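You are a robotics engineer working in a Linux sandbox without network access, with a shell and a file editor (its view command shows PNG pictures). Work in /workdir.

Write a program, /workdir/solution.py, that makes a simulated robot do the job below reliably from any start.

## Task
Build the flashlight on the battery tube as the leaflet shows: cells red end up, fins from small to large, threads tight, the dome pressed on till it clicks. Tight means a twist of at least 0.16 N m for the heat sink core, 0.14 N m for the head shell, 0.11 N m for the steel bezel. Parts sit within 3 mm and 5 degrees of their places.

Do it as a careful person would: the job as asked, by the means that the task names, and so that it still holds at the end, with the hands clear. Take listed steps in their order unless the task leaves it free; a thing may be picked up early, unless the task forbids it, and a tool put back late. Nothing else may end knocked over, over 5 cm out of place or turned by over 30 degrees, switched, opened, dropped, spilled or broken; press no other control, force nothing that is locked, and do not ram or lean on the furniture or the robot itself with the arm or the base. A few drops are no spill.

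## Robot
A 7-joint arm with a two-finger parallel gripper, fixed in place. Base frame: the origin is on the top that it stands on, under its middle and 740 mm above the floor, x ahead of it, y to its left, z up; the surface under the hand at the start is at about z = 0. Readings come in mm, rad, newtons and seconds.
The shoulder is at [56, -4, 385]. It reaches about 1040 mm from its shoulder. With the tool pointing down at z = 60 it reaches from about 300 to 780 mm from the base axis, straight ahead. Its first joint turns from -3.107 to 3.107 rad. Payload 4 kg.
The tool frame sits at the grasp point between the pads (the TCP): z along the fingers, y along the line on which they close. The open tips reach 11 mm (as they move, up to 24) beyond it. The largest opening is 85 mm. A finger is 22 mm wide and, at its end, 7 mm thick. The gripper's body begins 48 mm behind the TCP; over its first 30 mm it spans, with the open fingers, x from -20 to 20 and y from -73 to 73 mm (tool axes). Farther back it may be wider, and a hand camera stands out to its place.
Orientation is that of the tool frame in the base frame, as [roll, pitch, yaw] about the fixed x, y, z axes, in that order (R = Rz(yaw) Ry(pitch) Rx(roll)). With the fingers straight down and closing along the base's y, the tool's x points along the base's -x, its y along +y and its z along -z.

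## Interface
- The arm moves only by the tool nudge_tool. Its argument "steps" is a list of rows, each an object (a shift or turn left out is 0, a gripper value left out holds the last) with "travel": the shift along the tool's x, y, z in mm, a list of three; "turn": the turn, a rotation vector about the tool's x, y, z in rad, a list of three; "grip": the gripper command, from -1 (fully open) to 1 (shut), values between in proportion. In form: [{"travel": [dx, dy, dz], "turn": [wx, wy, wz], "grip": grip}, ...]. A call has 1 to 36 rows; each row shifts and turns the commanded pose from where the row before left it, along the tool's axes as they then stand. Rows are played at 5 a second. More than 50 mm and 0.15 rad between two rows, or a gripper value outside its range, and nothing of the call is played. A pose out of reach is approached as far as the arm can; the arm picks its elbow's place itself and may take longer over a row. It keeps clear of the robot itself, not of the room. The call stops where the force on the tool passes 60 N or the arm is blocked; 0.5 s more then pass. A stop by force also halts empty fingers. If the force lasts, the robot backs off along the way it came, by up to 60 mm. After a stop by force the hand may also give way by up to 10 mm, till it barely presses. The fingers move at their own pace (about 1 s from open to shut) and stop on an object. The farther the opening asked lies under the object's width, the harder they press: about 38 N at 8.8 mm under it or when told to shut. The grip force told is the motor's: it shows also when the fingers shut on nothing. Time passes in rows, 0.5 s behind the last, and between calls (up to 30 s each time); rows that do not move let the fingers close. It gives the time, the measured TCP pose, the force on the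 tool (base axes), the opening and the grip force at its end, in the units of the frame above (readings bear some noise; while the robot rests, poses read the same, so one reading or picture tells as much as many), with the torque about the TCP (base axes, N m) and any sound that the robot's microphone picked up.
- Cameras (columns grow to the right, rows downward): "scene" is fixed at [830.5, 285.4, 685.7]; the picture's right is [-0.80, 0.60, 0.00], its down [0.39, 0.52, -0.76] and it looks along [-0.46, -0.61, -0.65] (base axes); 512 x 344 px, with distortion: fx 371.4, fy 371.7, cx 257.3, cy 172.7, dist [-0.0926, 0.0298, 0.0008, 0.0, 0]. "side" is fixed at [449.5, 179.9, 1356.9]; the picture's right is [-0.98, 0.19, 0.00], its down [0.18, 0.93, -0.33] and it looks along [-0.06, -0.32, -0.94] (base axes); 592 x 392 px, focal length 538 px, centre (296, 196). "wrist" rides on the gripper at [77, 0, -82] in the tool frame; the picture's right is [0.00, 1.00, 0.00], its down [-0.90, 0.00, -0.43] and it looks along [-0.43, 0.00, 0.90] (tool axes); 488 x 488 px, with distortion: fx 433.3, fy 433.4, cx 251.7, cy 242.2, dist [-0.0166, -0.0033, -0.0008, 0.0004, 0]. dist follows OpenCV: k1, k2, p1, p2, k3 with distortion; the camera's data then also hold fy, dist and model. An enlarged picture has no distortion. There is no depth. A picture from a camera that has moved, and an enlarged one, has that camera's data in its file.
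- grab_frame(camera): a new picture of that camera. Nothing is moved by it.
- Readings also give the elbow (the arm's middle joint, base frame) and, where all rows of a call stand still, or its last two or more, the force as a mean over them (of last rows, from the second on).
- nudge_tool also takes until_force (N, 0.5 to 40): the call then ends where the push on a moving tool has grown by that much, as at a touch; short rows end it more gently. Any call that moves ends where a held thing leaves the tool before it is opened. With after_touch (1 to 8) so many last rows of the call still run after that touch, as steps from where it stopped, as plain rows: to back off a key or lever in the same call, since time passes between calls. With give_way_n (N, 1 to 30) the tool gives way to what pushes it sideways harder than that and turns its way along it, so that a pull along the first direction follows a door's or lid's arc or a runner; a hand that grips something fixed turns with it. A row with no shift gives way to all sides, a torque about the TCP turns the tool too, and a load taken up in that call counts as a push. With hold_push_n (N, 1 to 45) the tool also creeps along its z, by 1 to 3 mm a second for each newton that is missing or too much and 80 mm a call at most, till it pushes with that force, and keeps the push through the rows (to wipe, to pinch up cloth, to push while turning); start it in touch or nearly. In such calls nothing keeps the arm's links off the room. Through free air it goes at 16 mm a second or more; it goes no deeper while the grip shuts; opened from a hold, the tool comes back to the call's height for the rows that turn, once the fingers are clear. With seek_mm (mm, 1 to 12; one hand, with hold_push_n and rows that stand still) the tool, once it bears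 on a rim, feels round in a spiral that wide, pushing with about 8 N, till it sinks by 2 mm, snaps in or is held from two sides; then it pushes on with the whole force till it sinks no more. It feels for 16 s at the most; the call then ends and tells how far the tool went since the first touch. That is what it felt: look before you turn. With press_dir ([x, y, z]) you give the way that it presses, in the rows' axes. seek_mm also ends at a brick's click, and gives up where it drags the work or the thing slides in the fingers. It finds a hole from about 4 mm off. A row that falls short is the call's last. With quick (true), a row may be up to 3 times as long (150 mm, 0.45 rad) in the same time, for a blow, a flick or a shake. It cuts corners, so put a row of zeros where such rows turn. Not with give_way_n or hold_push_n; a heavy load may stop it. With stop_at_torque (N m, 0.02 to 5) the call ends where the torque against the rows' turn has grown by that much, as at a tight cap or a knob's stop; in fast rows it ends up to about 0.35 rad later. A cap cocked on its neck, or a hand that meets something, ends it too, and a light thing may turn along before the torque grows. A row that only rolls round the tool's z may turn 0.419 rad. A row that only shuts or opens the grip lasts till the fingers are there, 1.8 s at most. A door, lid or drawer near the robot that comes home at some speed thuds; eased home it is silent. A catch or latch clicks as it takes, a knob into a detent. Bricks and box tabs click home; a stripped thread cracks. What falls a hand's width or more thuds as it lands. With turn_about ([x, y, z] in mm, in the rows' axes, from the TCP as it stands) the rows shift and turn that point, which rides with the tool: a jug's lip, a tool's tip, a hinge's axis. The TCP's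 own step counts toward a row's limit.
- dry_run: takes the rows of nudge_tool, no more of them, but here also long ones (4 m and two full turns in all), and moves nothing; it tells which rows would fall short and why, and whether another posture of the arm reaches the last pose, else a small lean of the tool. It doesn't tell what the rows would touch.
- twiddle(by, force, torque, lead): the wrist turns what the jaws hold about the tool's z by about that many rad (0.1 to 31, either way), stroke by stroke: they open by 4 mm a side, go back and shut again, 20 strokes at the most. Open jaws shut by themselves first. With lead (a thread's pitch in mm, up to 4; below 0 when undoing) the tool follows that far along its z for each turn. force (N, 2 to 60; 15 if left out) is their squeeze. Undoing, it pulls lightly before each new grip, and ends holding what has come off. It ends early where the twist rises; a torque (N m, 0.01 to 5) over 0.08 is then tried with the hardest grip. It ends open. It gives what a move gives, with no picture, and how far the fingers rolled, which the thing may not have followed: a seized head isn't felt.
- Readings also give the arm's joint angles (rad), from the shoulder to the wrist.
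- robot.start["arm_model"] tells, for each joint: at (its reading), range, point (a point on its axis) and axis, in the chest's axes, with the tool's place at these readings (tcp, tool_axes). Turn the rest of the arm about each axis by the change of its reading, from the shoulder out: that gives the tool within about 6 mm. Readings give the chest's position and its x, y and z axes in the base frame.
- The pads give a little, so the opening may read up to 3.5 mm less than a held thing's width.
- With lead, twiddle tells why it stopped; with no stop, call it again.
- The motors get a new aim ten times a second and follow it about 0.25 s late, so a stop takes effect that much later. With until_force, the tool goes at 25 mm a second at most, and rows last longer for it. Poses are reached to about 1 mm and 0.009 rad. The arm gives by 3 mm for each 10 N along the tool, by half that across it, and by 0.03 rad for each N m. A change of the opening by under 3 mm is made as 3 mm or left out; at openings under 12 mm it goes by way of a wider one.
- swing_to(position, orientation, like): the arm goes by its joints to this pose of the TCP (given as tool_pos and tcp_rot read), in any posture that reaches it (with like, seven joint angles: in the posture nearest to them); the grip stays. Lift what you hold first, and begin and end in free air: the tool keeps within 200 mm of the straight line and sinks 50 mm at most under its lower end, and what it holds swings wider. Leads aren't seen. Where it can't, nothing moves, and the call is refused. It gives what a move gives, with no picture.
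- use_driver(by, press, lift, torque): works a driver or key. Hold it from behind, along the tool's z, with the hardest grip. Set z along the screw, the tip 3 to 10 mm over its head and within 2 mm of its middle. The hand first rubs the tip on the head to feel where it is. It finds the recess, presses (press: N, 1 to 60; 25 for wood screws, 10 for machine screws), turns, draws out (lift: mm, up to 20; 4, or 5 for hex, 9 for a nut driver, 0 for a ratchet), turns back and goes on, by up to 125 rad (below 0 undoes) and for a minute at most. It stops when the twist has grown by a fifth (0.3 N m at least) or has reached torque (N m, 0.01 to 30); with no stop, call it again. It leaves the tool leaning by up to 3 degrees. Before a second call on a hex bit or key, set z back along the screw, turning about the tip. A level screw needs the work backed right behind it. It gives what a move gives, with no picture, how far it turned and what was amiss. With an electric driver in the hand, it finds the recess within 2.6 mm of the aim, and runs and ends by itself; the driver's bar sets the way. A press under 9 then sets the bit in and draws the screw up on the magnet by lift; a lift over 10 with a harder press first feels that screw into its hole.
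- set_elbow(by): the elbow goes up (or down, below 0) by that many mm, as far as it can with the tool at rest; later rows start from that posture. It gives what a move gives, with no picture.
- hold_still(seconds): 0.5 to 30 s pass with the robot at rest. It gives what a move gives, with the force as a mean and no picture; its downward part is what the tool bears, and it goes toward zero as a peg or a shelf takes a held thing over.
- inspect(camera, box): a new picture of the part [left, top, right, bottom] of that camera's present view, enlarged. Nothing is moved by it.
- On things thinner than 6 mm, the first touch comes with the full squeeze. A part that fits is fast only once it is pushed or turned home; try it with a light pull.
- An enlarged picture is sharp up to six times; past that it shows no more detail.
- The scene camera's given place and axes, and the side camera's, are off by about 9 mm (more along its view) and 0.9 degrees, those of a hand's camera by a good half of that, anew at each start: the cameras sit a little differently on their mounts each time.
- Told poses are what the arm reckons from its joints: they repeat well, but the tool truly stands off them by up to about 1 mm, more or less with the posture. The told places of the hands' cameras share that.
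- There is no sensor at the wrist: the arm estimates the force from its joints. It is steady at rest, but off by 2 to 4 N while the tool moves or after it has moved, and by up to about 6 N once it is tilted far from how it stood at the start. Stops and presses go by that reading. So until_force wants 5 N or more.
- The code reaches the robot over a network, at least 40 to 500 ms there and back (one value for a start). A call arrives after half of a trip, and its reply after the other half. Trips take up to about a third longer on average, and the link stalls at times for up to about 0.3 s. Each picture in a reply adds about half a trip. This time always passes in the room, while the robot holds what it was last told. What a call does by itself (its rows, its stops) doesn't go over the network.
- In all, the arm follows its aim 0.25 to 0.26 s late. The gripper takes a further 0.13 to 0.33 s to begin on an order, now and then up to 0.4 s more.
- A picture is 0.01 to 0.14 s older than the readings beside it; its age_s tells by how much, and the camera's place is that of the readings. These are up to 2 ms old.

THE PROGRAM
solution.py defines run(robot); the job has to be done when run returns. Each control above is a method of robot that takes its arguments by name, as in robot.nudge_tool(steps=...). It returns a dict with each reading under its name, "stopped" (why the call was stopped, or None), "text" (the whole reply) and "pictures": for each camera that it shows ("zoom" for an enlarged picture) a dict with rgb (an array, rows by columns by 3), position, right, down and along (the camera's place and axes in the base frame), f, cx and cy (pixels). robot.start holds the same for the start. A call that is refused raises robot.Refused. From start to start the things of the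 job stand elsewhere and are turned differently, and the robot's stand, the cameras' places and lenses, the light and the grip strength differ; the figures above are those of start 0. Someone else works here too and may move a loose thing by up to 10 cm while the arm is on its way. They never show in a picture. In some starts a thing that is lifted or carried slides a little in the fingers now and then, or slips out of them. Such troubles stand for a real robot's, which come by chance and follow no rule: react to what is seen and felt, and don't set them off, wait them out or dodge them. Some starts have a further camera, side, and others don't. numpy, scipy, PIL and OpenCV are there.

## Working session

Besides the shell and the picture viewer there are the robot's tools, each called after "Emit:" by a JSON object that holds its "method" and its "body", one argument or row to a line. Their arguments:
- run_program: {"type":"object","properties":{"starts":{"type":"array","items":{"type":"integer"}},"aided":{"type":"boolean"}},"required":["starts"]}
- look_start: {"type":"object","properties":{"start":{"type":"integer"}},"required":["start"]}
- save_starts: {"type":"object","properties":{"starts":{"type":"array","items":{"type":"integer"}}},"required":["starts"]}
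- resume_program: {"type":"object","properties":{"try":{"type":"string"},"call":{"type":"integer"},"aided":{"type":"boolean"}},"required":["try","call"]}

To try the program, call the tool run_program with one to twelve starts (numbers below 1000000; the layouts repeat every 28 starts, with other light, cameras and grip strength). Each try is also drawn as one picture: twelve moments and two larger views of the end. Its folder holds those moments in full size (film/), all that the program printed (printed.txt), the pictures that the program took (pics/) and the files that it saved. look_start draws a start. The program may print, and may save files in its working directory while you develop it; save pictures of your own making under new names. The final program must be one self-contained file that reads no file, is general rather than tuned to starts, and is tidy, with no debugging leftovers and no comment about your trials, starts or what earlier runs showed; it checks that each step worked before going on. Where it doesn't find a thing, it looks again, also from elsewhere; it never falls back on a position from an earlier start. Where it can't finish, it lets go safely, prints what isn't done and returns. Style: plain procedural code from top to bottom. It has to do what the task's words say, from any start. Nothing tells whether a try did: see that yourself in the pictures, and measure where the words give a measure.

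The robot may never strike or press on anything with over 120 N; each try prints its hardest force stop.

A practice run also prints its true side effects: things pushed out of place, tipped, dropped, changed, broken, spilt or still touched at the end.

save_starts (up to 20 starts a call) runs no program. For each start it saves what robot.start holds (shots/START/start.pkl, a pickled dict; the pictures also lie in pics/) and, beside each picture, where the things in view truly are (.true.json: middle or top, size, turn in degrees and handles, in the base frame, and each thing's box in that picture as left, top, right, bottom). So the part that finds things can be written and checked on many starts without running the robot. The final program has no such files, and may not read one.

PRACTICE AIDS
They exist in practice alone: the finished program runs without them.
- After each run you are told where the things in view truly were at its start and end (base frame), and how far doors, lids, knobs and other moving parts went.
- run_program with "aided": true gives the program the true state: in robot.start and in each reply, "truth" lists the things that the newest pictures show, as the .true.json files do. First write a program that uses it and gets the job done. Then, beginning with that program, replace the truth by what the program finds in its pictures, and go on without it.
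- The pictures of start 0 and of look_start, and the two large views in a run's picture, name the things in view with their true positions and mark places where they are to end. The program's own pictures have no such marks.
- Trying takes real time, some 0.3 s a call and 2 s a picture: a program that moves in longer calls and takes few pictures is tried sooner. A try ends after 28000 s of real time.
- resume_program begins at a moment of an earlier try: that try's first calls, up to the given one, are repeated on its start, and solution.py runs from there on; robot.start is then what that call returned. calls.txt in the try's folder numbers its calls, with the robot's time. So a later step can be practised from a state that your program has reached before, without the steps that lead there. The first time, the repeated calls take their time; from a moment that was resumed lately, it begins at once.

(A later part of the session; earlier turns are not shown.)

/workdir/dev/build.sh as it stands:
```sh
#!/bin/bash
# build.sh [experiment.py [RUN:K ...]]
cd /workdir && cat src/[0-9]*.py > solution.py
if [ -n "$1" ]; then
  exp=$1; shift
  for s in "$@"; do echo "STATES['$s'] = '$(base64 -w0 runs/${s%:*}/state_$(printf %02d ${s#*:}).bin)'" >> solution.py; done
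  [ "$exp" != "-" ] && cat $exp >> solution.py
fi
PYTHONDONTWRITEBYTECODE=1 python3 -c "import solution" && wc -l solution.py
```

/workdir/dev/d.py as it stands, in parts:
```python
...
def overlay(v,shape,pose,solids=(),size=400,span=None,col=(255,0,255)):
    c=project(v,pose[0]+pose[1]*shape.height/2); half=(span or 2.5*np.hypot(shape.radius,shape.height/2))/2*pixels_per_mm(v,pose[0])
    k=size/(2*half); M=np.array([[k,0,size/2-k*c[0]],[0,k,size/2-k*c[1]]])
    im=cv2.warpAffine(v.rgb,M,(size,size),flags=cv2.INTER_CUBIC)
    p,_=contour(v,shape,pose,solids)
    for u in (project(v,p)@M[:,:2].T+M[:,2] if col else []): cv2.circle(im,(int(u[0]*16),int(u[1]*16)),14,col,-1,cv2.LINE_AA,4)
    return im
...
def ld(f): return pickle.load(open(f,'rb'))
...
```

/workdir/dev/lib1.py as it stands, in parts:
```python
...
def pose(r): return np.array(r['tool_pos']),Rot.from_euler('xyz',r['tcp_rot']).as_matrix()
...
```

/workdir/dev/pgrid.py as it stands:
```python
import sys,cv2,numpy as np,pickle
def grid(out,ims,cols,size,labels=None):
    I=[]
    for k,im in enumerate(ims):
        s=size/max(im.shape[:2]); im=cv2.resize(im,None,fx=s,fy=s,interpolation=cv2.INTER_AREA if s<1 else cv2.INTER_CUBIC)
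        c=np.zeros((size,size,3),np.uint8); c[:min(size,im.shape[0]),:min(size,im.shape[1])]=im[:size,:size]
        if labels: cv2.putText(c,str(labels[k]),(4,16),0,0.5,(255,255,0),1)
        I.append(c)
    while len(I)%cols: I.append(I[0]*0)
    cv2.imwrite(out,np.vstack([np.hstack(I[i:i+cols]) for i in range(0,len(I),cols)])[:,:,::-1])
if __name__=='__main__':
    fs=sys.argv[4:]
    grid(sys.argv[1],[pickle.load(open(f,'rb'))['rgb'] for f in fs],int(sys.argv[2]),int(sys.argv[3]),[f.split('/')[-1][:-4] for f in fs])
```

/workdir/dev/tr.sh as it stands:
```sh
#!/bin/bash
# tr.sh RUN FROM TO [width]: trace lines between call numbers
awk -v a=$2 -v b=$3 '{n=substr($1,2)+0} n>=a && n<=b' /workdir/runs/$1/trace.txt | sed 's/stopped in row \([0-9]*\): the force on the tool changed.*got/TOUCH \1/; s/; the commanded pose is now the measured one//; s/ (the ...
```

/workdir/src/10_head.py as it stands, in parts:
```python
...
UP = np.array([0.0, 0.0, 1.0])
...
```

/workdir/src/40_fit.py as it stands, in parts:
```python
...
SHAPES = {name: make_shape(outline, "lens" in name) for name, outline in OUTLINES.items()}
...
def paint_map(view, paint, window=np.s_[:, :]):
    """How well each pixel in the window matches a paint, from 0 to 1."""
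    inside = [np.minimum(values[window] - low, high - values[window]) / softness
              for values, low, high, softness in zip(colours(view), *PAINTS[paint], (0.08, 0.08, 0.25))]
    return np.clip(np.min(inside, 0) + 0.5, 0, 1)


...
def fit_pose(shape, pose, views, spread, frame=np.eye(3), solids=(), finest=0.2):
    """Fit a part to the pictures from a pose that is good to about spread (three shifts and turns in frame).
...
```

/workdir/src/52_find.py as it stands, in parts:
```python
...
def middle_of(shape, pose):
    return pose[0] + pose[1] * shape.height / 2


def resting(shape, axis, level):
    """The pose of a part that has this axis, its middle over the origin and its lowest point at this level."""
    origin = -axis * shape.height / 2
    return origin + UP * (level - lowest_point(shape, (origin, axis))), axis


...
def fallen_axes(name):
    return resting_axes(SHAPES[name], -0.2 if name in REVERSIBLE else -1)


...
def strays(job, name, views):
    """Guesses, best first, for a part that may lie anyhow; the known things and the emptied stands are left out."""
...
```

```bash
cd /workdir; cat src/70_build.py src/80_run.py src/90_dev.py
```

```text
# ---------------------------------------------------------------- building

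def line_up(job, place):
    """Bring the held part's underside over the place; the arm misses small moves, so it sinks as it corrects."""
    for _ in range(4):
        miss = (place - held_pose(job)[0]) * [1, 1, 0]
        if np.linalg.norm(miss) < 0.45:
            break
        shift(job, miss - UP)


def insert(job, name, seat, attempt):
    """Lower the held part to where it is let go or screwed on; False if it does not get there.

    Each further attempt aims a little to another side. A ring that is well on the core slides home by itself.
    """
    entry, stop = SEATS[name][1], seat[2] + SEATS[name][2] - SEATS[name][0]
    over = seat * [1, 1, 0] + entry * UP
    plan = plan_placing(job, [(0, over + 10 * UP)])
    if not plan or not travel(job, *placing_pose(job, over + 22 * UP, plan[1])) or not still_holding(job) or not check_hold(job):
        return False
    if slant(job) > 1.3 * SLANTS[name]:
        return False
    follow(job, between(job.aim, placing_pose(job, over + 10 * UP, plan[1]), 10, 0.06))
    line_up(job, over - 0.8 * job.rot[:, 0] * (name == "spacer") + about_z(2.4 * attempt) @ [0.6 * (attempt > 1), 0, 0])
    trace("lined up", name, held_pose(job)[0] - over, held_pose(job)[1])
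    depth = held_pose(job)[0][2] - stop + 2
    slide = max(entry - stop - 14, 0)
    first, count = int(min(depth - slide, held_pose(job)[0][2] - entry + 10)), int(np.ceil(slide / 4))
    stopped = lower(job, [1] * first + [slide / max(count, 1)] * count + [1] * int(round(depth - slide - first)), force=6)
    trace("lowered", name, bool(stopped), held_pose(job)[0] - seat, held_pose(job)[0][2] - stop)
    if name in SLIDERS and held_pose(job)[0][2] < entry - 11:
        return True
    if stopped and name not in SLIDERS and still_holding(job) and held_pose(job)[0][2] > stop + 2:
        heed(job, job.robot.nudge_tool(steps=[{}] * 2, hold_push_n=10, seek_mm=3))
        lose_aim(job)
        trace("sought", held_pose(job)[0] - seat, held_pose(job)[0][2] - stop)
    if still_holding(job) and held_pose(job)[0][2] > stop + 2:
        lower(job, [2] * 4 + [4] * int((entry + 12 - held_pose(job)[0][2]) / 4), UP, 8)
        return False
    return True


def screw_tight(job, name):
    """Turn the part down till it is tight; False if the twist never rises."""
    for _ in range(4):
        reply = heed(job, job.robot.twiddle(by=25, force=25, torque=2 * THREADS[name], lead=1.5))
        lose_aim(job)
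        trace("twiddle", reply["stopped"], reply.get("fingers rolled"), reply.get("strokes"), job.pos)
        if reply["stopped"]:
            return "torque" in reply["stopped"]
    return False


def press_dome(job, seat):
    """Press on the dome's top with shut fingers, harder and harder; True once it has clicked."""
    top = seat + (SHAPES["dome"].height + tip_reach(0)) * UP
    set_jaws(job, 0)
    follow(job, between(job.aim, (top + 12 * UP, about_z(np.arctan2(*-job.rot[1::-1, 0])) @ DOWNWARD), 20))
    if lower(job, [1] * 18, force=6):
        for force in (15, 25, 35, 45):
            if not clicked(job):
                heed(job, job.robot.nudge_tool(steps=[{}] * 8, hold_push_n=force))
                trace("press", force, job.pos - top, job.heard)
        if not clicked(job):
            heed(job, job.robot.nudge_tool(steps=[{"travel": [0, 0, 1]}] * 3 + [{}] * 3))
        heed(job, job.robot.nudge_tool(steps=[{"travel": [0, 0, -5]}] * 5))
        lose_aim(job)
    shift(job, 35 * UP, 20)
    set_jaws(job, 60)
    return clicked(job)


def clicked(job):
    return "snap" in job.heard or "click" in job.heard


def find_on_stack(job, name, seat):
    """The pose of a part that is on or over its seat; None if it is seen there from no side."""
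    shape, solids, drop = SHAPES[name], stack_near(job, seat, 30), SEATS[name][1] - seat[2]
    for attempt in range(3):
        guesses = [(0, [0.7, 0.7, 3, 0.04, 0.04, 0.04])]
        if attempt:
            spin = about_z(2 * attempt - 3) @ about_z(np.arctan2(seat[1], seat[0])) @ DOWNWARD
            travel(job, seat * [1, 1, 0] + (SEATS[name][1] + shape.height + 50) * UP, spin, WIDE_OPEN)
            guesses += [(height, [3, 3, 5, 0.2, 0.2, 0.2]) for height in np.linspace(0, drop, int(drop / 10) + 2)]
        view = look(job, seat + (drop * (attempt > 0) + shape.height) / 2 * UP,
                    2 * np.hypot(shape.radius, shape.height / 2) + 30 + drop * (attempt > 0) / 2)
        fit = max((fit_pose(shape, (seat + height * UP, UP), [view], spread, solids=solids) for height, spread in guesses),
                  key=lambda fit: fit.edges + fit.paint / 4 + recognised(job, name, fit))
        trace("seat", name, fit.pose[0] - seat, fit.pose[1], round(fit.edges, 2), round(fit.paint, 2))
        if recognised(job, name, fit):
            return fit.pose
    return None


def is_seated(pose, seat):
    return np.linalg.norm((pose[0] - seat)[:2]) < 6 and pose[0][2] - seat[2] < 4.2 and pose[1][2] > np.cos(0.13)


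def fit_part(job, name, seat):
    """Fetch a part and fit it, afresh wherever it goes astray; one that slips out may still fall into its seat."""
    missing_near = None
    for attempt in range(10):
        fetch(job, name, missing_near)
        job.heard = ""
        placed = insert(job, name, seat, attempt)
        missing_near = None if still_holding(job) and not placed else job.pos
        if missing_near is None:
            if attempt % 3 == 2:
                stand_up(job)
            continue
        fast = name not in THREADS or still_holding(job) and screw_tight(job, name)
        let_go(job)
        pose = find_on_stack(job, name, seat) if stack_near(job, missing_near, 100) else None
        if pose and fast and is_seated(pose, seat) and (name != "dome" or press_dome(job, seat)):
            add_to_stack(job, name, seat)
            update_skyline(job)
            return
        if pose:
            trace("not seated", name, fast)
            job.loose.append(new_item(name, SHAPES[name], pose))
            missing_near = None
    raise RuntimeError(f"the {name} could not be fitted")


def new_job(robot):
    job = SimpleNamespace(robot=robot, camera=as_view(robot.start["pictures"]["wrist"]), mount_error=np.zeros(6),
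                          balance=np.zeros(2), held=None, heard="", loose=[], built=[], stands=[], misses=[], drags=[], eye_offsets=[], ground=sheet(np.zeros(2), 0, (10, 10), 2))
    heed(job, robot.start)
    lose_aim(job)
    job.skyline = np.full(job.ground.size[::-1], 280.0)
    return job


def prepare(job):
    shift(job, 90 * UP)
    find_work_place(job)
    calibrate(job)
    if abs(job.plate_yaw - job.heading) < 0.35:
        lay_out(job, job.tube - about_z(job.plate_yaw) @ TUBE_ON_BENCH, job.plate_yaw)
    add_to_stack(job, "tube", job.tube)
    views = survey(job, survey_spots(job), 470)
    job.balance[:] = colour_cast(views)
    map_bench(job, views)
    take_stock(job, views)
    update_skyline(job)
    job.pockets = find_pockets(job)


def build(job):
    for index in range(len(job.built) - 1, len(ORDER)):
        checkpoint(job)
        name = ORDER[index]
        seat = job.pockets[index] if name == "cell" else job.tube + SEATS[name][0] * UP
        if name == "spacer":
            seat = seat + 13 * ORDER[:index].count("spacer") * UP
        job.seat = seat
        fit_part(job, name, seat)


def give_up(job, trouble):
    """Put down whatever is in the fingers and say what is left to do."""
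    print(f"Not done: {trouble}. Still to fit: {', '.join(ORDER[max(len(job.built) - 1, 0):])}.")
    if job.held:
        try:
            stand_up(job)
        except (RuntimeError, job.robot.Refused):
            pass
    if job.held:
        lower(job, [4] * 100)
        let_go(job)


def run(robot):
    job = new_job(robot)
    try:
        prepare(job)
        build(job)
    except (RuntimeError, robot.Refused) as trouble:
        give_up(job, trouble)
    shift(job, 60 * UP)


import pickle, time, zlib, base64, traceback
cv2.setNumThreads(1)
np.set_printoptions(precision=2, suppress=True, linewidth=200)
DEV = SimpleNamespace(best={}, job=None, truth=None, rate=0, kinds=ORDER, dropped=set(), random=None, t=0, calls=0, fits=0, view=None, log=[], pics=[])
STATES = {}
def trace(*a):
    line = ' '.join(' '.join(map(str, (f"[{DEV.calls} {DEV.t:.0f}s]", *a))).replace('array', '').split())
    open('trace.txt', 'a').write(line + '\n')
    if a[0] in ('FAILED', 'DONE'): print(line)
def keep(name, obj): pickle.dump(obj, open(name + '.pkl', 'wb'))
def bare(view): return SimpleNamespace(**{**vars(view), 'maps': {}})
def checkpoint(job):
    state = {k: v for k, v in vars(job).items() if k not in ('robot', 'camera')}
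    state['loose'] = [SimpleNamespace(**{**vars(i), 'views': [], 'shape': [n for n in SHAPES if SHAPES[n] is i.shape][0]}) for i in job.loose]
    state['built'] = [SimpleNamespace(**{**vars(i), 'views': [], 'shape': i.name}) for i in job.built]
    open(f'state_{len(job.built) - 1:02d}.bin', 'wb').write(zlib.compress(pickle.dumps((DEV.t, DEV.calls, state))))
    trace('---- checkpoint', len(job.built) - 1, (ORDER + ['end'])[len(job.built) - 1], f'cpu {time.process_time():.0f}')
class Spy:
    def due(self, k):
        job = DEV.job
        if not DEV.rate or not job or not job.held or len(k) > 1 or len(k['steps']) < 3: return False
        if sum(np.linalg.norm(r.get('travel', 0)) for r in k['steps']) < 40 or (len(job.built), 1) in DEV.dropped or job.held.name not in DEV.kinds: return False
        return held_pose(job)[0][2] > 25 and DEV.random.random() < DEV.rate
    def drop(self, k):
        job = DEV.job; DEV.dropped.add((len(job.built), 1)); rows = k['steps']; i = DEV.random.integers(0, len(rows) - 1)
        rows[i]['grip'] = grip_value(job.opening + 12)
        self.r.nudge_tool(steps=rows[:i + 4])
        reply = self.r.nudge_tool(steps=[{'grip': 1}])
        return dict(reply, stopped='DEV: the held thing left the tool')
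    def tell(self):
        self.r.hold_still(seconds=2)
        p = self.start['pictures']; camera = 'side' if 'side' in p else 'scene'; h, w = p[camera]['rgb'].shape[:2]
        things = self.r.grab_frame(camera=camera)['truth']; things = things['things'] if isinstance(things, dict) else things
        job = DEV.job; known = [middle_of(i.shape, i.pose) for i in job.loose + job.built]
        trace('TRUTH', job.held and job.held.name, 'from', job.held and held_pose(job)[0].round(), [(t['name'], t['centre'], t.get('tilt')) for t in things if t.get('size') and max(t['size']) < 75 and 'stand' not in t['name'] and min(np.linalg.norm(k - t['centre']) for k in known) > 7])
    def __init__(self, robot): self.r, self.start, self.Refused = robot, robot.start, robot.Refused
    def __getattr__(self, name):
        def call(**k):
            DEV.calls += 1
            reply = self.drop(k) if name == 'nudge_tool' and self.due(k) else getattr(self.r, name)(**k)
            if reply.get('truth'): DEV.truth = reply['truth']
            if 'left the tool' in (reply.get('stopped') or '') and DEV.truth: self.tell()
            DEV.t = reply.get('time', DEV.t)
            DEV.log.append(f"{DEV.calls} {name} {({a: (len(b) if a == 'steps' else b) for a, b in k.items() if a not in ('like', 'position', 'orientation')})} | " + ' '.join(f"{n}={reply.get(n)}" for n in ('time', 'tool_pos', 'force', 'ft_torque', 'gripper_width', 'stopped')))
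            extra = [l for l in reply['text'].splitlines() if 'sound' in l.lower() or 'heard' in l.lower()]
            if reply.get('stopped') and 'until_force' not in k or extra or 'seek_mm' in k or 'hold_push_n' in k: trace('  !', name, reply.get('stopped'), extra, reply.get('force'), reply['text'][:300] if 'seek_mm' in k else '')
            return reply
        return call
_look, _fit, _survey = look, fit_pose, survey
def look(job, point=None, span=None):
    DEV.view = _look(job, point, span); DEV.view.call = DEV.calls
    return DEV.view
def survey(job, spots, distance):
    views = _survey(job, spots, distance)
    keep(f'survey_{DEV.calls}', (SimpleNamespace(**{k: v for k, v in vars(job).items() if k not in ('robot', 'loose', 'built', 'held')}), [bare(v) for v in views]))
    return views
def fit_pose(shape, pose, views, spread, frame=np.eye(3), solids=(), finest=0.2):
    fit = _fit(shape, pose, views, spread, frame, solids, finest)
    if finest < 0.8 and views and (views[0] is DEV.view or views[-1] is DEV.view) and fit.edges >= DEV.best.get(DEV.view.call, 0) * (views[0] is not DEV.view):
        DEV.best[DEV.view.call] = fit.edges
        name = [n for n in SHAPES if SHAPES[n] is shape][0]
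        things = DEV.truth['things'] if isinstance(DEV.truth, dict) else DEV.truth
        if things and DEV.job and fit.edges > 0.55:
            m = middle_of(shape, fit.pose); t = min((t for t in things if 'centre' in t and 'size' in t), key=lambda t: np.linalg.norm(m - t['centre']) + abs(max(t['size'][:2]) - 2 * shape.radius))
            open('bias.txt', 'a').write(repr((name, DEV.view.call, bool(DEV.job.held), t['name'], (t['centre'] - m).round(2).tolist(), views[0].tool[1].round(3).tolist(), m.round(1).tolist(), np.round(DEV.job.tube, 2).tolist())) + '\n')
        keep(f'fit_{DEV.view.call:04d}', (name, bare(DEV.view), pose, fit, [([n for n in SHAPES if SHAPES[n] is s][0], p) for s, p in solids]))
    return fit
def run(robot):
    spy = Spy(robot)
    job = new_job(spy) if robot.start['time'] < 1 else None
    try:
        if job is None:
            DEV.t, DEV.calls, state = min((pickle.loads(zlib.decompress(base64.b64decode(s))) for s in STATES.values()),
                                          key=lambda s: np.linalg.norm(s[2]['pos'] - robot.start['tool_pos']))
            job = SimpleNamespace(robot=spy, **state)
            job.camera = as_view(robot.grab_frame(camera='wrist')['pictures']['wrist']); DEV.calls += 1
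            for item in job.loose + job.built: item.shape = SHAPES[item.shape]
            heed(job, robot.start)
        else:
            prepare(job)
            trace('stock', [(i.name, round(float(i.merit), 2)) for i in job.loose if i.merit < 0.25], len(job.loose))
        DEV.job, DEV.random = job, np.random.default_rng(int(abs(job.tube[0] * 1000)))
        build(job)
        checkpoint(job); shift(job, 60 * UP); trace('DONE')
    except Exception:
        trace('FAILED', traceback.format_exc()[-400:] if 'RuntimeError' not in traceback.format_exc() else traceback.format_exc().splitlines()[-1])
    open('log.txt', 'w').write('\n'.join(DEV.log))
def restore(robot, key=None):
    spy = Spy(robot)
    states = {k: pickle.loads(zlib.decompress(base64.b64decode(s))) for k, s in STATES.items()}
    _, _, state = states[key or list(states)[0]]
    job = SimpleNamespace(robot=spy, **state)
    job.camera = as_view(robot.grab_frame(camera='wrist')['pictures']['wrist']); DEV.scene = robot.grab_frame(camera='scene')['pictures']['scene']
    for item in job.loose + job.built: item.shape = SHAPES[item.shape]
    heed(job, robot.start); lose_aim(job)
    return job
def snap(job, tag, point, span, camera='scene'):
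    p = getattr(DEV, 'scene', None) or job.robot.start['pictures'][camera]; v = as_view(p); c = project(v, point); h = max(span / 2 * pixels_per_mm(v, point), 25)
    rgb = job.robot.inspect(camera=camera, box=[int(c[0] - h), int(c[1] - h), int(c[0] + h), int(c[1] + h)])['pictures']['zoom']['rgb']
    cv2.imwrite(f'x_{tag}.png', rgb[..., ::-1])
def wsnap(job, tag, point, span):
    cv2.imwrite(f'x_{tag}.png', look(job, point, span).rgb[..., ::-1])
```

```bash
cd /workdir; ls runs/043_start25 | grep -v -E '^(fit_|survey_|state_)' ; cat dev/tq.sh; dev/tr.sh 043_start25 530 700 200 | head -60; tail -30 runs/043_start25/printed.txt | cut -c1-600
```

```text
bias.txt
calls.txt
film
film.png
log.txt
pics
printed.txt
solution.py
trace.txt
#!/bin/bash
# tq.sh RUN FROM TO [width]: only the unusual trace lines
dev/tr.sh $1 $2 $3 400 | grep -v "lined up\|\] posture\|in hand.* 0\.[6-9][0-9]* [01]\.[0-9]*$\|\] closed\|measure .* 0\.[6-9][0-9]* [01]\.[0-9]* [0-4]\.[0-9]$\|calibrate\|pockets\|heard: thud\|\] search\|\] toss\|DEV: the held\|\] fell short\|twiddle\|\] lowered\|\] press\|heard: snap" | sed 's/^\[\([0-9]*\) [0-9]*s\]/\1/; s/\[ /[/g; s/\. / /g; s/\.\]/]/g; s/ ,/,/g' | cut -c1-${4:-130}
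[531 909s] closed 59.1 59.2 [-0.17 -0.14 -0.14]
[540 924s] in hand bezel [-0.43 0.06 -0.12] [-0.71 0. 0.71] 0.59 0.22
[542 928s] stood bezel ([591.22, 21.09, 30.2 ], [ 0.5 , -0.86, 0.08]) [598.95 7.92 0. ]
[550 943s] measure bezel 0.08 0.0 4.2
[550 943s] measure bezel 0.07 0.0 4.3
[550 943s] search bezel [568.65 60.03 14.7 ]
[562 959s] examine bezel 0.27 [ 479. -125. 36.] -> [ 475. -140. 32.] [ 0.96 -0. -0.29] 0.29 0.3
[567 966s] examine bezel 0.27 [505. 62. 31.] -> [500. 61. 32.] [0.92 0.37 0.13] 0.24 1.0
[571 972s] examine bezel 0.25 [ 594. -110. 44.] -> [ 596. -136. 31.] [0.99 0.07 0.14] 0.14 0.42
[575 979s] examine bezel 0.21 [522. 68. 32.] -> [521. 68. 33.] [-0.94 -0.3 0.16] 0.25 0.85
[613 1036s] examine bezel 0.29 [ 615. -466. 34.] -> [ 607. -468. 47.] [ 0.96 0. -0.29] 0.12 0.94
[618 1046s] examine bezel 0.21 [ 930. -161. 36.] -> [ 928. -166. 23.] [ 0. -1. 0.07] 0.51 1.0
[622 1052s] measure bezel 0.15 0.35 8.3
[622 1052s] measure bezel 0.18 0.38 9.3
[622 1052s] search bezel [ 927.91 -165.52 23.28]
[631 1062s] examine bezel 0.36 [ 942. -165. 34.] -> [ 940. -166. 18.] [ 0. -1. 0.05] 0.49 1.0
[631 1062s] search bezel [ 940.13 -165.73 17.7 ]
[639 1072s] examine bezel 0.35 [ 919. -165. 34.] -> [ 919. -166. 18.] [-0. -1. 0.04] 0.45 1.0
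[643 1078s] examine bezel 0.34 [ 943. -165. 33.] -> [ 942. -166. 20.] [ 0. -1. 0.05] 0.44 1.0
[647 1084s] examine bezel 0.32 [ 961. -165. 34.] -> [ 968. -184. 29.] [-0.58 -0.8 0.12] 0.08 0.79
[652 1090s] examine bezel 0.3 [ 991. -165. 35.] -> [ 986. -160. 35.] [ 0. -1. 0.09] 0.5 0.96
[652 1090s] search bezel [ 985.85 -160.45 34.72]
[660 1100s] examine bezel 0.43 [ 967. -159. 40.] -> [ 967. -183. 34.] [-0.56 -0.81 0.18] 0.09 0.97
[665 1109s] examine bezel 0.43 [ 919. -159. 39.] -> [ 920. -166. 20.] [-0. -1. 0.07] 0.49 1.0
[671 1120s] measure bezel 0.08 0.6 10.0
[671 1120s] measure bezel 0.14 0.36 8.2
[671 1120s] search bezel [ 919.91 -165.9 20.13]
[681 1132s] examine bezel 0.38 [1010. -195. 35.] -> [1010. -200. 30.] [ 0.2 -0.98 0.06] 0.14 0.96
[685 1138s] examine bezel 0.33 [ 937. -165. 34.] -> [ 936. -166. 18.] [ 0. -1. 0.05] 0.48 1.0
[685 1138s] search bezel [ 936.32 -165.8 17.74]
[693 1149s] examine bezel 0.35 [ 937. -165. 34.] -> [ 938. -166. 21.] [ 0. -1. 0.05] 0.45 1.0
[697 1154s] examine bezel 0.33 [ 918. -165. 34.] -> [ 921. -166. 18.] [ 0. -1. 0.05] 0.48 1.0
[1044 1713s] FAILED the bezel could not be picked up
[1195 1966s] DONE
```

```bash
cd /workdir; cat exp/flip.py; cat exp/stress.py; cat dev/ed.py; cat dev/sum.sh
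```

```text
KINDS = ['board', 'pill', 'lens', 'dome', 'bezel', 'shell', 'reflector']
_styles = grasp_styles
def toss(job, name):
    global grasp_styles
    r = DEV.random
    item = [i for i in job.loose if i.name == name][0]
    grasp_styles = lambda item: [(0, name, np.radians(p), 0, None) for p in (-50, 50)]
    try:
        for _ in range(3):
            if not job.held: pick_up(job, item)
    finally: grasp_styles = _styles
    if not job.held: return trace('no pick', name)
    spots = [bench_point(job, a, f) for a in range(-240, 301, 30) for f in range(-60, 241, 30)]
    places = free_places(job, spots, 40)[:15]
    for _ in range(200):
        rot = about_z(r.uniform(0, 6.28)) @ DOWNWARD @ about_y(-np.sign(job.held.in_hand[1][0]) * 1.5)
        pos = places[r.integers(len(places))][1] + 135 * UP
        if (rot @ job.held.in_hand[1])[2] > 0: rot = rot @ about_y(3.0 * np.sign(job.held.in_hand[1][0]))
        j = joints_for(pos, rot, 0.15)
        if j is not None and abs(j[4]) < 1.1 and headroom(job, [(pos, rot)]) > -30 and travel(job, pos, rot): break
    if not still_holding(job): return
    trace('toss', name, held_pose(job))
    set_jaws(job, min(job.opening + 15, 85)); job.robot.hold_still(seconds=1); job.robot.tell(); job.held = None
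    shift(job, 80 * UP)
def build(job):
    job.seat = job.tube + 81 * UP
    for name in KINDS:
        try:
            toss(job, name)
            fetch(job, name, job.pos if not [i for i in job.loose if i.name == name] and not job.held else None)
            check_hold(job); trace('---- checkpoint recovered', name)
            stand_up(job)
        except RuntimeError as e:
            trace('FAILED', e)
            if job.held: let_go(job)
    p = job.robot.grab_frame(camera='side' if 'side' in job.robot.start['pictures'] else 'scene')
    t = p['truth']; trace('END', [(x['name'], x.get('tilt')) for x in (t['things'] if isinstance(t, dict) else t) if x.get('tilt')])
DEV.rate = 0.45
DEV.kinds = [n for n in ORDER if n not in ("cell",)]
def ed(name,*pairs):
    import glob
    p=glob.glob(f'/workdir/src/{name}*.py')[0]; s=open(p).read()
    for a,b in zip(pairs[::2],pairs[1::2]):
        assert s.count(a)==1,(name,s.count(a),a[:70]); s=s.replace(a,b)
    open(p,'w').write(s)
def fn(name,func,text):
    import glob,re
    p=glob.glob(f'/workdir/src/{name}*.py')[0]; s=open(p).read()
    a=s.index(f'def {func}('); m=re.search(r'\n\n\n(def |# |[A-Z])',s[a:]); b=a+m.start() if m else len(s.rstrip('\n'))
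    s=s[:a]+text.strip('\n')+s[b:] if text.strip() else s[:a-3]+s[b:]
    open(p,'w').write(s)
#!/bin/bash
# sum.sh RUNPREFIX: the unusual lines of each trace
for d in /workdir/runs/$1_start*; do echo "== $(basename $d)"; grep -v "checkpoint\|\] measure .* 0\.[6-9][0-9]* [01]\.[0-9]* [0-4]\.[0-9]$\|\] grasp\|\] closed\|\] in hand.* 0\.[6-9][0-9]* [01]\.[0-9]*$\|\] lined up\|\] lowered\|\] seat.* 0\.[6-9][0-9]* [01]\.[0-9]*$\|twiddle\|\] pockets\|\] calibrate\|\] posture\|\] press\|! nudge_tool None \[\]\|heard: snap" $d/trace.txt | cut -c1-${2:-190}; done
```

View /workdir/runs/043_start25/film.png

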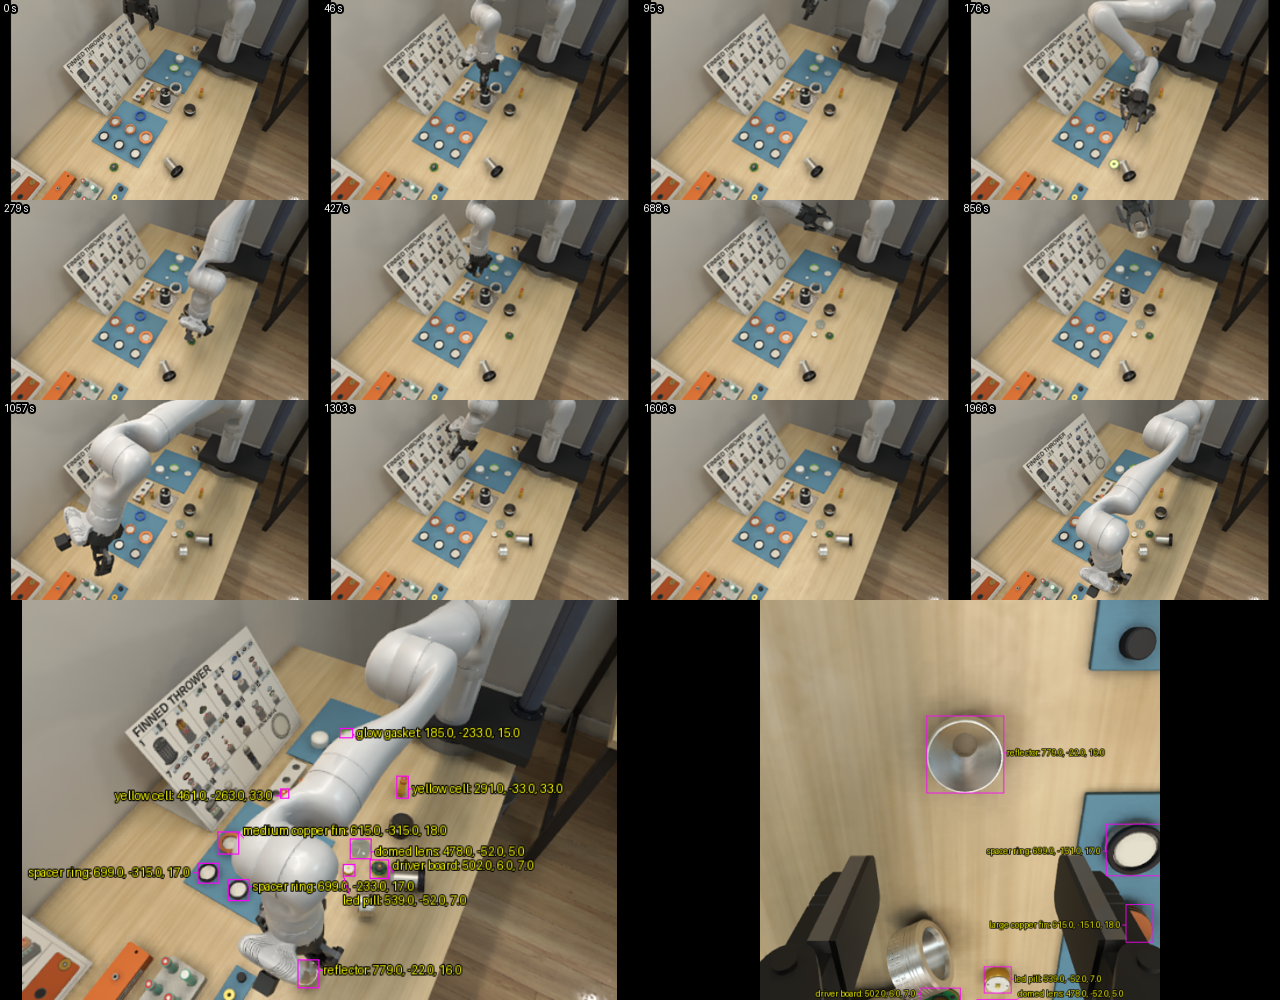

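```bash
cd /workdir; ls runs/043_start25/pics | sed -n '1,400p' | tr '\n' ' ' | cut -c1-300; ls runs/043_start25/survey_*; ls runs/043_start25/film; grep -n "54[0-9] " runs/043_start25/log.txt | grep "^[0-9]*:54" | cut -c1-260
```

```text
000_scene.json 000_scene.png 000_side.json 000_side.png 000_wrist.json 000_wrist.png 004_zoom.json 004_zoom.png 007_zoom.json 007_zoom.png 016_zoom.json 016_zoom.png 021_zoom.json 021_zoom.png 026_zoom.json 026_zoom.png 031_zoom.json 031_zoom.png 034_zoom.json 034_zoom.png 042_zoom.json 042_zoom.png
runs/043_start25/survey_1014.pkl
runs/043_start25/survey_1070.pkl
runs/043_start25/survey_1140.pkl
runs/043_start25/survey_118.pkl
runs/043_start25/survey_159.pkl
runs/043_start25/survey_213.pkl
runs/043_start25/survey_237.pkl
runs/043_start25/survey_303.pkl
runs/043_start25/survey_347.pkl
runs/043_start25/survey_421.pkl
runs/043_start25/survey_464.pkl
runs/043_start25/survey_513.pkl
runs/043_start25/survey_555.pkl
runs/043_start25/survey_604.pkl
runs/043_start25/survey_627.pkl
runs/043_start25/survey_635.pkl
runs/043_start25/survey_656.pkl
runs/043_start25/survey_677.pkl
runs/043_start25/survey_689.pkl
runs/043_start25/survey_708.pkl
runs/043_start25/survey_727.pkl
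runs/043_start25/survey_735.pkl
runs/043_start25/survey_782.pkl
runs/043_start25/survey_81.pkl
runs/043_start25/survey_817.pkl
runs/043_start25/survey_842.pkl
runs/043_start25/survey_892.pkl
runs/043_start25/survey_932.pkl
runs/043_start25/survey_949.pkl
runs/043_start25/survey_968.pkl
00_0s.png
01_46s.png
02_95s.png
03_176s.png
04_279s.png
05_427s.png
06_688s.png
07_856s.png
08_1057s.png
09_1303s.png
10_1606s.png
11_1966s.png
537:540 inspect {'camera': 'wrist', 'box': [67, 120, 434, 487]} | time=None tool_pos=None force=None ft_torque=None gripper_width=None stopped=None
538:541 nudge_tool {'steps': 2, 'until_force': 8} | time=925.2 tool_pos=[594.0, 16.7, 53.1] force=[-3.0, 0.6, 2.2] ft_torque=[0.3, 0.18, 0.41] gripper_width=59.1 stopped=None
539:542 nudge_tool {'steps': 16, 'until_force': 6} | time=928.1 tool_pos=[593.9, 16.2, 41.9] force=[-3.0, 1.0, 4.1] ft_torque=[0.34, 0.18, 0.22] gripper_width=59.1 stopped=stopped in row 11: the force on the tool changed by as much as was asked; the commanded 
540:543 nudge_tool {'steps': 3} | time=930.1 tool_pos=[570.9, 54.3, 41.5] force=[-2.7, 0.6, 2.8] ft_torque=[0.38, 0.07, 0.44] gripper_width=71.7 stopped=None
541:544 nudge_tool {'steps': 1} | time=932.3 tool_pos=[571.2, 54.8, 41.8] force=[-2.1, 0.5, 5.5] ft_torque=[0.34, 0.11, 0.43] gripper_width=84.3 stopped=None
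542:545 nudge_tool {'steps': 3} | time=933.5 tool_pos=[570.7, 54.6, 101.8] force=[-2.5, 2.3, 1.3] ft_torque=[-0.15, 0.06, 0.2] gripper_width=84.3 stopped=None
543:546 nudge_tool {'steps': 1} | time=935.6 tool_pos=[570.9, 54.9, 101.4] force=[-2.3, 2.4, 1.4] ft_torque=[-0.18, 0.06, 0.18] gripper_width=77.7 stopped=None
544:547 nudge_tool {'steps': 11} | time=938.4 tool_pos=[516.3, 32.8, 69.4] force=[0.2, 0.0, 1.0] ft_torque=[0.21, -0.02, -0.06] gripper_width=77.7 stopped=None
545:548 nudge_tool {'steps': 10} | time=941.1 tool_pos=[568.3, 59.4, 87.0] force=[-0.5, 0.4, -0.1] ft_torque=[0.03, -0.09, -0.11] gripper_width=77.7 stopped=None
546:549 swing_to {} | time=942.7 tool_pos=[568.3, 59.9, 86.5] force=[-0.8, 0.7, -0.8] ft_torque=[-0.15, -0.13, -0.13] gripper_width=77.7 stopped=None
```

```bash
cd /workdir; cat dev/py; cat dev/d.py | head -50; cat dev/st.py | head -40; cat dev/fits.py | head -40
```

```text
#!/bin/bash
cd /workdir; OMP_NUM_THREADS=1 OPENBLAS_NUM_THREADS=1 PYTHONDONTWRITEBYTECODE=1 PYTHONPATH=$PYTHONPATH:/workdir/dev exec python3 "$@"
import sys,glob,pickle,time,json; sys.path.insert(0,'/workdir/dev'); sys.path.insert(0,'/workdir')
from solution import *
import solution as S
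from pgrid import grid
HE=np.array([2.81,1.33,-11.7,*np.radians([-0.055,-0.019,-0.073])])
def old(n,d='runs/011_start12/',he=HE):
    out=[]
    for f in sorted(glob.glob('/workdir/'+d+n+'_?.pkl')):
        v=as_view(pickle.load(open(f,'rb'))); rot=v.told[1]@CAMERA_AXES.T; v.tool=(v.told[0]-rot@[77,0,-82.],rot); v.opening=85
        v.eye,v.axes=remount(v.told,he); v.balance=np.zeros(2); out.append(v)
    return out
def overlay(v,shape,pose,solids=(),size=400,span=None,col=(255,0,255)):
    c=project(v,pose[0]+pose[1]*shape.height/2); half=(span or 2.5*np.hypot(shape.radius,shape.height/2))/2*pixels_per_mm(v,pose[0])
    k=size/(2*half); M=np.array([[k,0,size/2-k*c[0]],[0,k,size/2-k*c[1]]])
    im=cv2.warpAffine(v.rgb,M,(size,size),flags=cv2.INTER_CUBIC)
    p,_=contour(v,shape,pose,solids)
    for u in (project(v,p)@M[:,:2].T+M[:,2] if col else []): cv2.circle(im,(int(u[0]*16),int(u[1]*16)),14,col,-1,cv2.LINE_AA,4)
    return im
def tilt(a): return np.degrees(angle_between(a,UP))
def ld(f): return pickle.load(open(f,'rb'))
NAMES={'yellow cell':'cell','driver board':'board','dimmer ring':'dimmer','spacer ring':'spacer','small copper fin':'small fin','medium copper fin':'medium fin','large copper fin':'large fin','led pill':'pill','centring ring':'centring ring','reflector':'reflector','glow gasket':'gasket','domed lens':'lens','heat sink core':'core'}
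def truth(s):
    out={}
    for f in glob.glob(f'/workdir/shots/{s%28}/pics/*.true.json'):
        T=json.load(open(f)); T=T if isinstance(T,list) else T.get('things',T)
        for t in T:
            if t.get('name') in NAMES: out[(NAMES[t['name']],tuple(t.get('middle') or t.get('centre') or t.get('center') or t.get('pos')))]=t
    return out
def surveys():
    return {int(f.split('start')[1].split('/')[0]):f for f in sorted(glob.glob('/workdir/runs/*/survey.pkl')) if f>'/workdir/runs/012'}
def lsurvey(f):
    job,V,pads=ld(f)
    for v in V: v.maps={}
    job.balance[:]=colour_cast(V); job.ground=sheet(job.middle,job.heading,(720,420),2)
    return job,V,pads
def state(run,k):
    import zlib
    t,c,st=pickle.loads(zlib.decompress(open(f'/workdir/runs/{run}/state_{k:02d}.bin','rb').read())); job=SimpleNamespace(**st)
    for i in job.loose+job.built: i.shape=SHAPES[i.shape]
    return job
import sys,glob,re,collections,numpy as np
runs=[d for p in sys.argv[1:] for d in glob.glob(f'runs/{p}_start*')]
S=collections.defaultdict(list); H=collections.defaultdict(list); L=collections.defaultdict(list)
for d in runs:
    last=None
    for l in open(d+'/trace.txt'):
        m=re.match(r'\[.*?\] seat ([a-z ]+) \[(.*?)\] \[(.*?)\] (\S+) (\S+)',l)
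        if m: S[m[1]].append((float(m[4]),float(m[5]),float(m[2].split()[2])))
        m=re.match(r'\[.*?\] lowered ([a-z ]+?) (True|False) \[(.*?)\] (\S+)',l)
        if m: L[m[1]].append(round(float(m[4]))); last=m[1]
        m=re.match(r'\[.*?\] sought \[(.*?)\] (\S+)',l)
        if m: H[last].append((L[last][-1],round(float(m[2]))))
for n in L:
    a=np.array(S[n]); print(n, 'n',len(L[n]),'early',[x for x in L[n] if x>3],'sought',H[n]); print('     edges',np.percentile(a[:,0],[0,10,25,50]).round(2),'paint',np.percentile(a[:,1],[0,10,50]).round(2),'dz',np.percentile(a[:,2],[0,10,50,90,100]).round(1))
"""fits.py RUN [call numbers or names...]: overlays of saved fits -> dev/a.png"""
from d import *
def tiles(run,sel,size=300,raw=False):
    out=[]
    for f in sorted(glob.glob(f'/workdir/runs/{run}/fit_*.pkl')):
        n=int(f[-8:-4]); name,v,prior,fit,sol=ld(f)
        if sel and not any((s.isdigit() and int(s)==n) or s==name or ('-' in s and int(s.split('-')[0])<=n<=int(s.split('-')[1])) for s in sel): continue
        sh=SHAPES[name]; im=overlay(v,sh,fit.pose,[(SHAPES[a],p) for a,p in sol],size=size)
        if raw: out.append(overlay(v,sh,fit.pose,size=size,col=None))
        cv2.putText(im,f'{run[-3:]} {n} {name[:8]} {fit.edges:.2f} {fit.paint:.2f}',(3,14),0,0.48,(255,255,0),1,cv2.LINE_AA); out.append(im)
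    return out
def sheet_out(T,cols=5):
    T=T+[np.zeros_like(T[0])]*(-len(T)%cols if len(T)>cols else 0)
    cv2.imwrite('/workdir/dev/a.png',np.vstack([np.hstack(T[i:i+cols]) for i in range(0,len(T),cols)])[...,::-1])
if __name__=='__main__':
    a=sys.argv[1:]; raw='-r' in a; a=[x for x in a if x!='-r']; size=300
    if a[0].startswith('-s'): size=int(a.pop(0)[2:])
    T=[]
    for part in ' '.join(a).split(' + '):
        p=[x.replace('_',' ') if i else x for i,x in enumerate(part.split())]; T+=tiles(p[0],p[1:],size,raw)
    sheet_out(T,1500//size)
```

```bash
cd /workdir; dev/build.sh; cat > dev/v.py <<'E'
from d import *
job,V=ld('runs/043_start25/survey_555.pkl')
job.loose=[];job.built=[];job.seat=job.tube
for v in V: v.maps={}
print(len(V))
t=time.time()
F=strays(job,'bezel',V)
print(time.time()-t)
for i in F[:12]: print(round(i.merit,2),middle_of(i.shape,i.pose).round(),i.pose[1].round(2))
ims=[overlay(v,SHAPES['bezel'],(np.array([595,10,15.]),UP),size=500,span=260,col=None) for v in V]
cv2.imwrite('dev/a.png',np.hstack(ims)[...,::-1])
E
dev/py dev/v.py
```

```text
1875 solution.py
2
2.30025315284729
0.3 [400. -41.  18.] [ 0.    0.11 -0.99]
0.27 [ 479. -125.   36.] [ 1.    0.   -0.06]
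0.27 [505.  62.  31.] [ 0.93  0.36 -0.09]
0.25 [ 594. -110.   44.] [ 0.    0.93 -0.38]
0.25 [401. -42.  19.] [-0.   -0.02  1.  ]
0.24 [502.  61.  29.] [0.94 0.34 0.02]
0.23 [501.  66.  29.] [ 0.83  0.54 -0.15]
0.21 [522.  68.  32.] [-0.93 -0.34  0.17]
0.18 [ 615. -147.   19.] [-0.05 -0.3  -0.95]
0.16 [532.  72.  29.] [-0.93 -0.36  0.11]
0.11 [526.  81.  39.] [-0.94 -0.32 -0.07]
0.1 [585.  -1.  28.] [0.93 0.36 0.05]
```

View /workdir/dev/a.png

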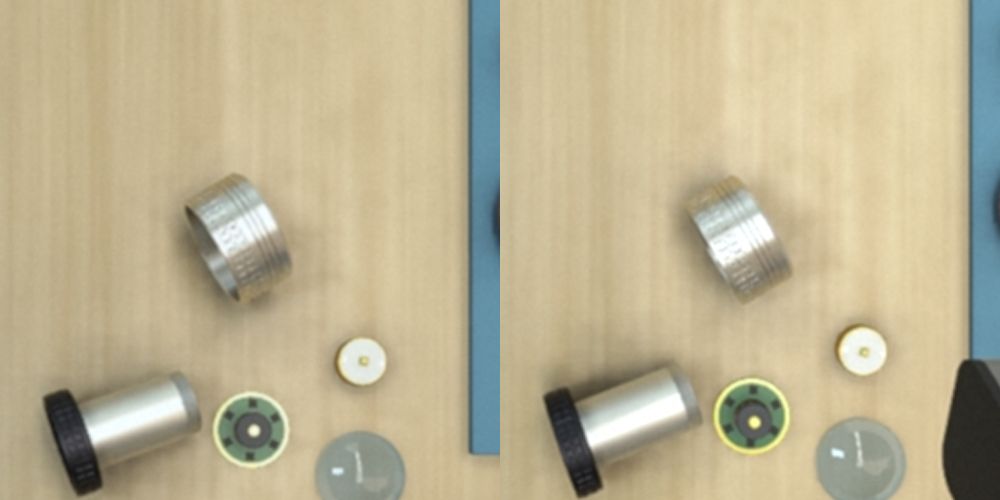

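```bash
cd /workdir; cat > dev/v.py <<'E'
from d import *
job,V=ld('runs/043_start25/survey_555.pkl')
job.loose=[];job.built=[];job.seat=job.tube
for v in V: v.maps={}
sh=SHAPES['bezel']
R=[]
for axes in fallen_axes('bezel'):
  for a in axes:
    g=resting(sh,a,0); g=(g[0]+[595,10,0],a)
    f=fit_pose(sh,g,V,[5,5,5,.25,.25,.25],finest=1.0)
    R.append((round(f.edges,2),round(f.paint,2),middle_of(sh,f.pose).round(),f.pose[1].round(2),f))
R.sort(key=lambda r:-r[0])
for r in R[:5]: print(r[:4])
ims=[overlay(v,sh,R[0][4].pose,size=400) for v in V]
for v in V:
    w=np.maximum(paint_map(v,'wood'),paint_map(v,'mat'))**3
    ims.append(cv2.resize(np.dstack([np.uint8(w*255)]*3),(400,400)))
cv2.imwrite('dev/a.png',np.hstack(ims)[...,::-1])
E
dev/py dev/v.py
```

```text
(np.float64(0.49), np.float64(0.39), array([601.,  16.,  28.]), array([ 0.48, -0.87,  0.03]))
(np.float64(0.49), np.float64(0.38), array([601.,  16.,  28.]), array([ 0.48, -0.87,  0.03]))
(np.float64(0.42), np.float64(0.45), array([602.,  16.,  27.]), array([-0.47,  0.88, -0.03]))
(np.float64(0.39), np.float64(0.24), array([599.,  19.,  27.]), array([-0.48,  0.87,  0.13]))
(np.float64(0.26), np.float64(0.28), array([599.,  12.,   6.]), array([-0.3 , -0.28,  0.91]))
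```

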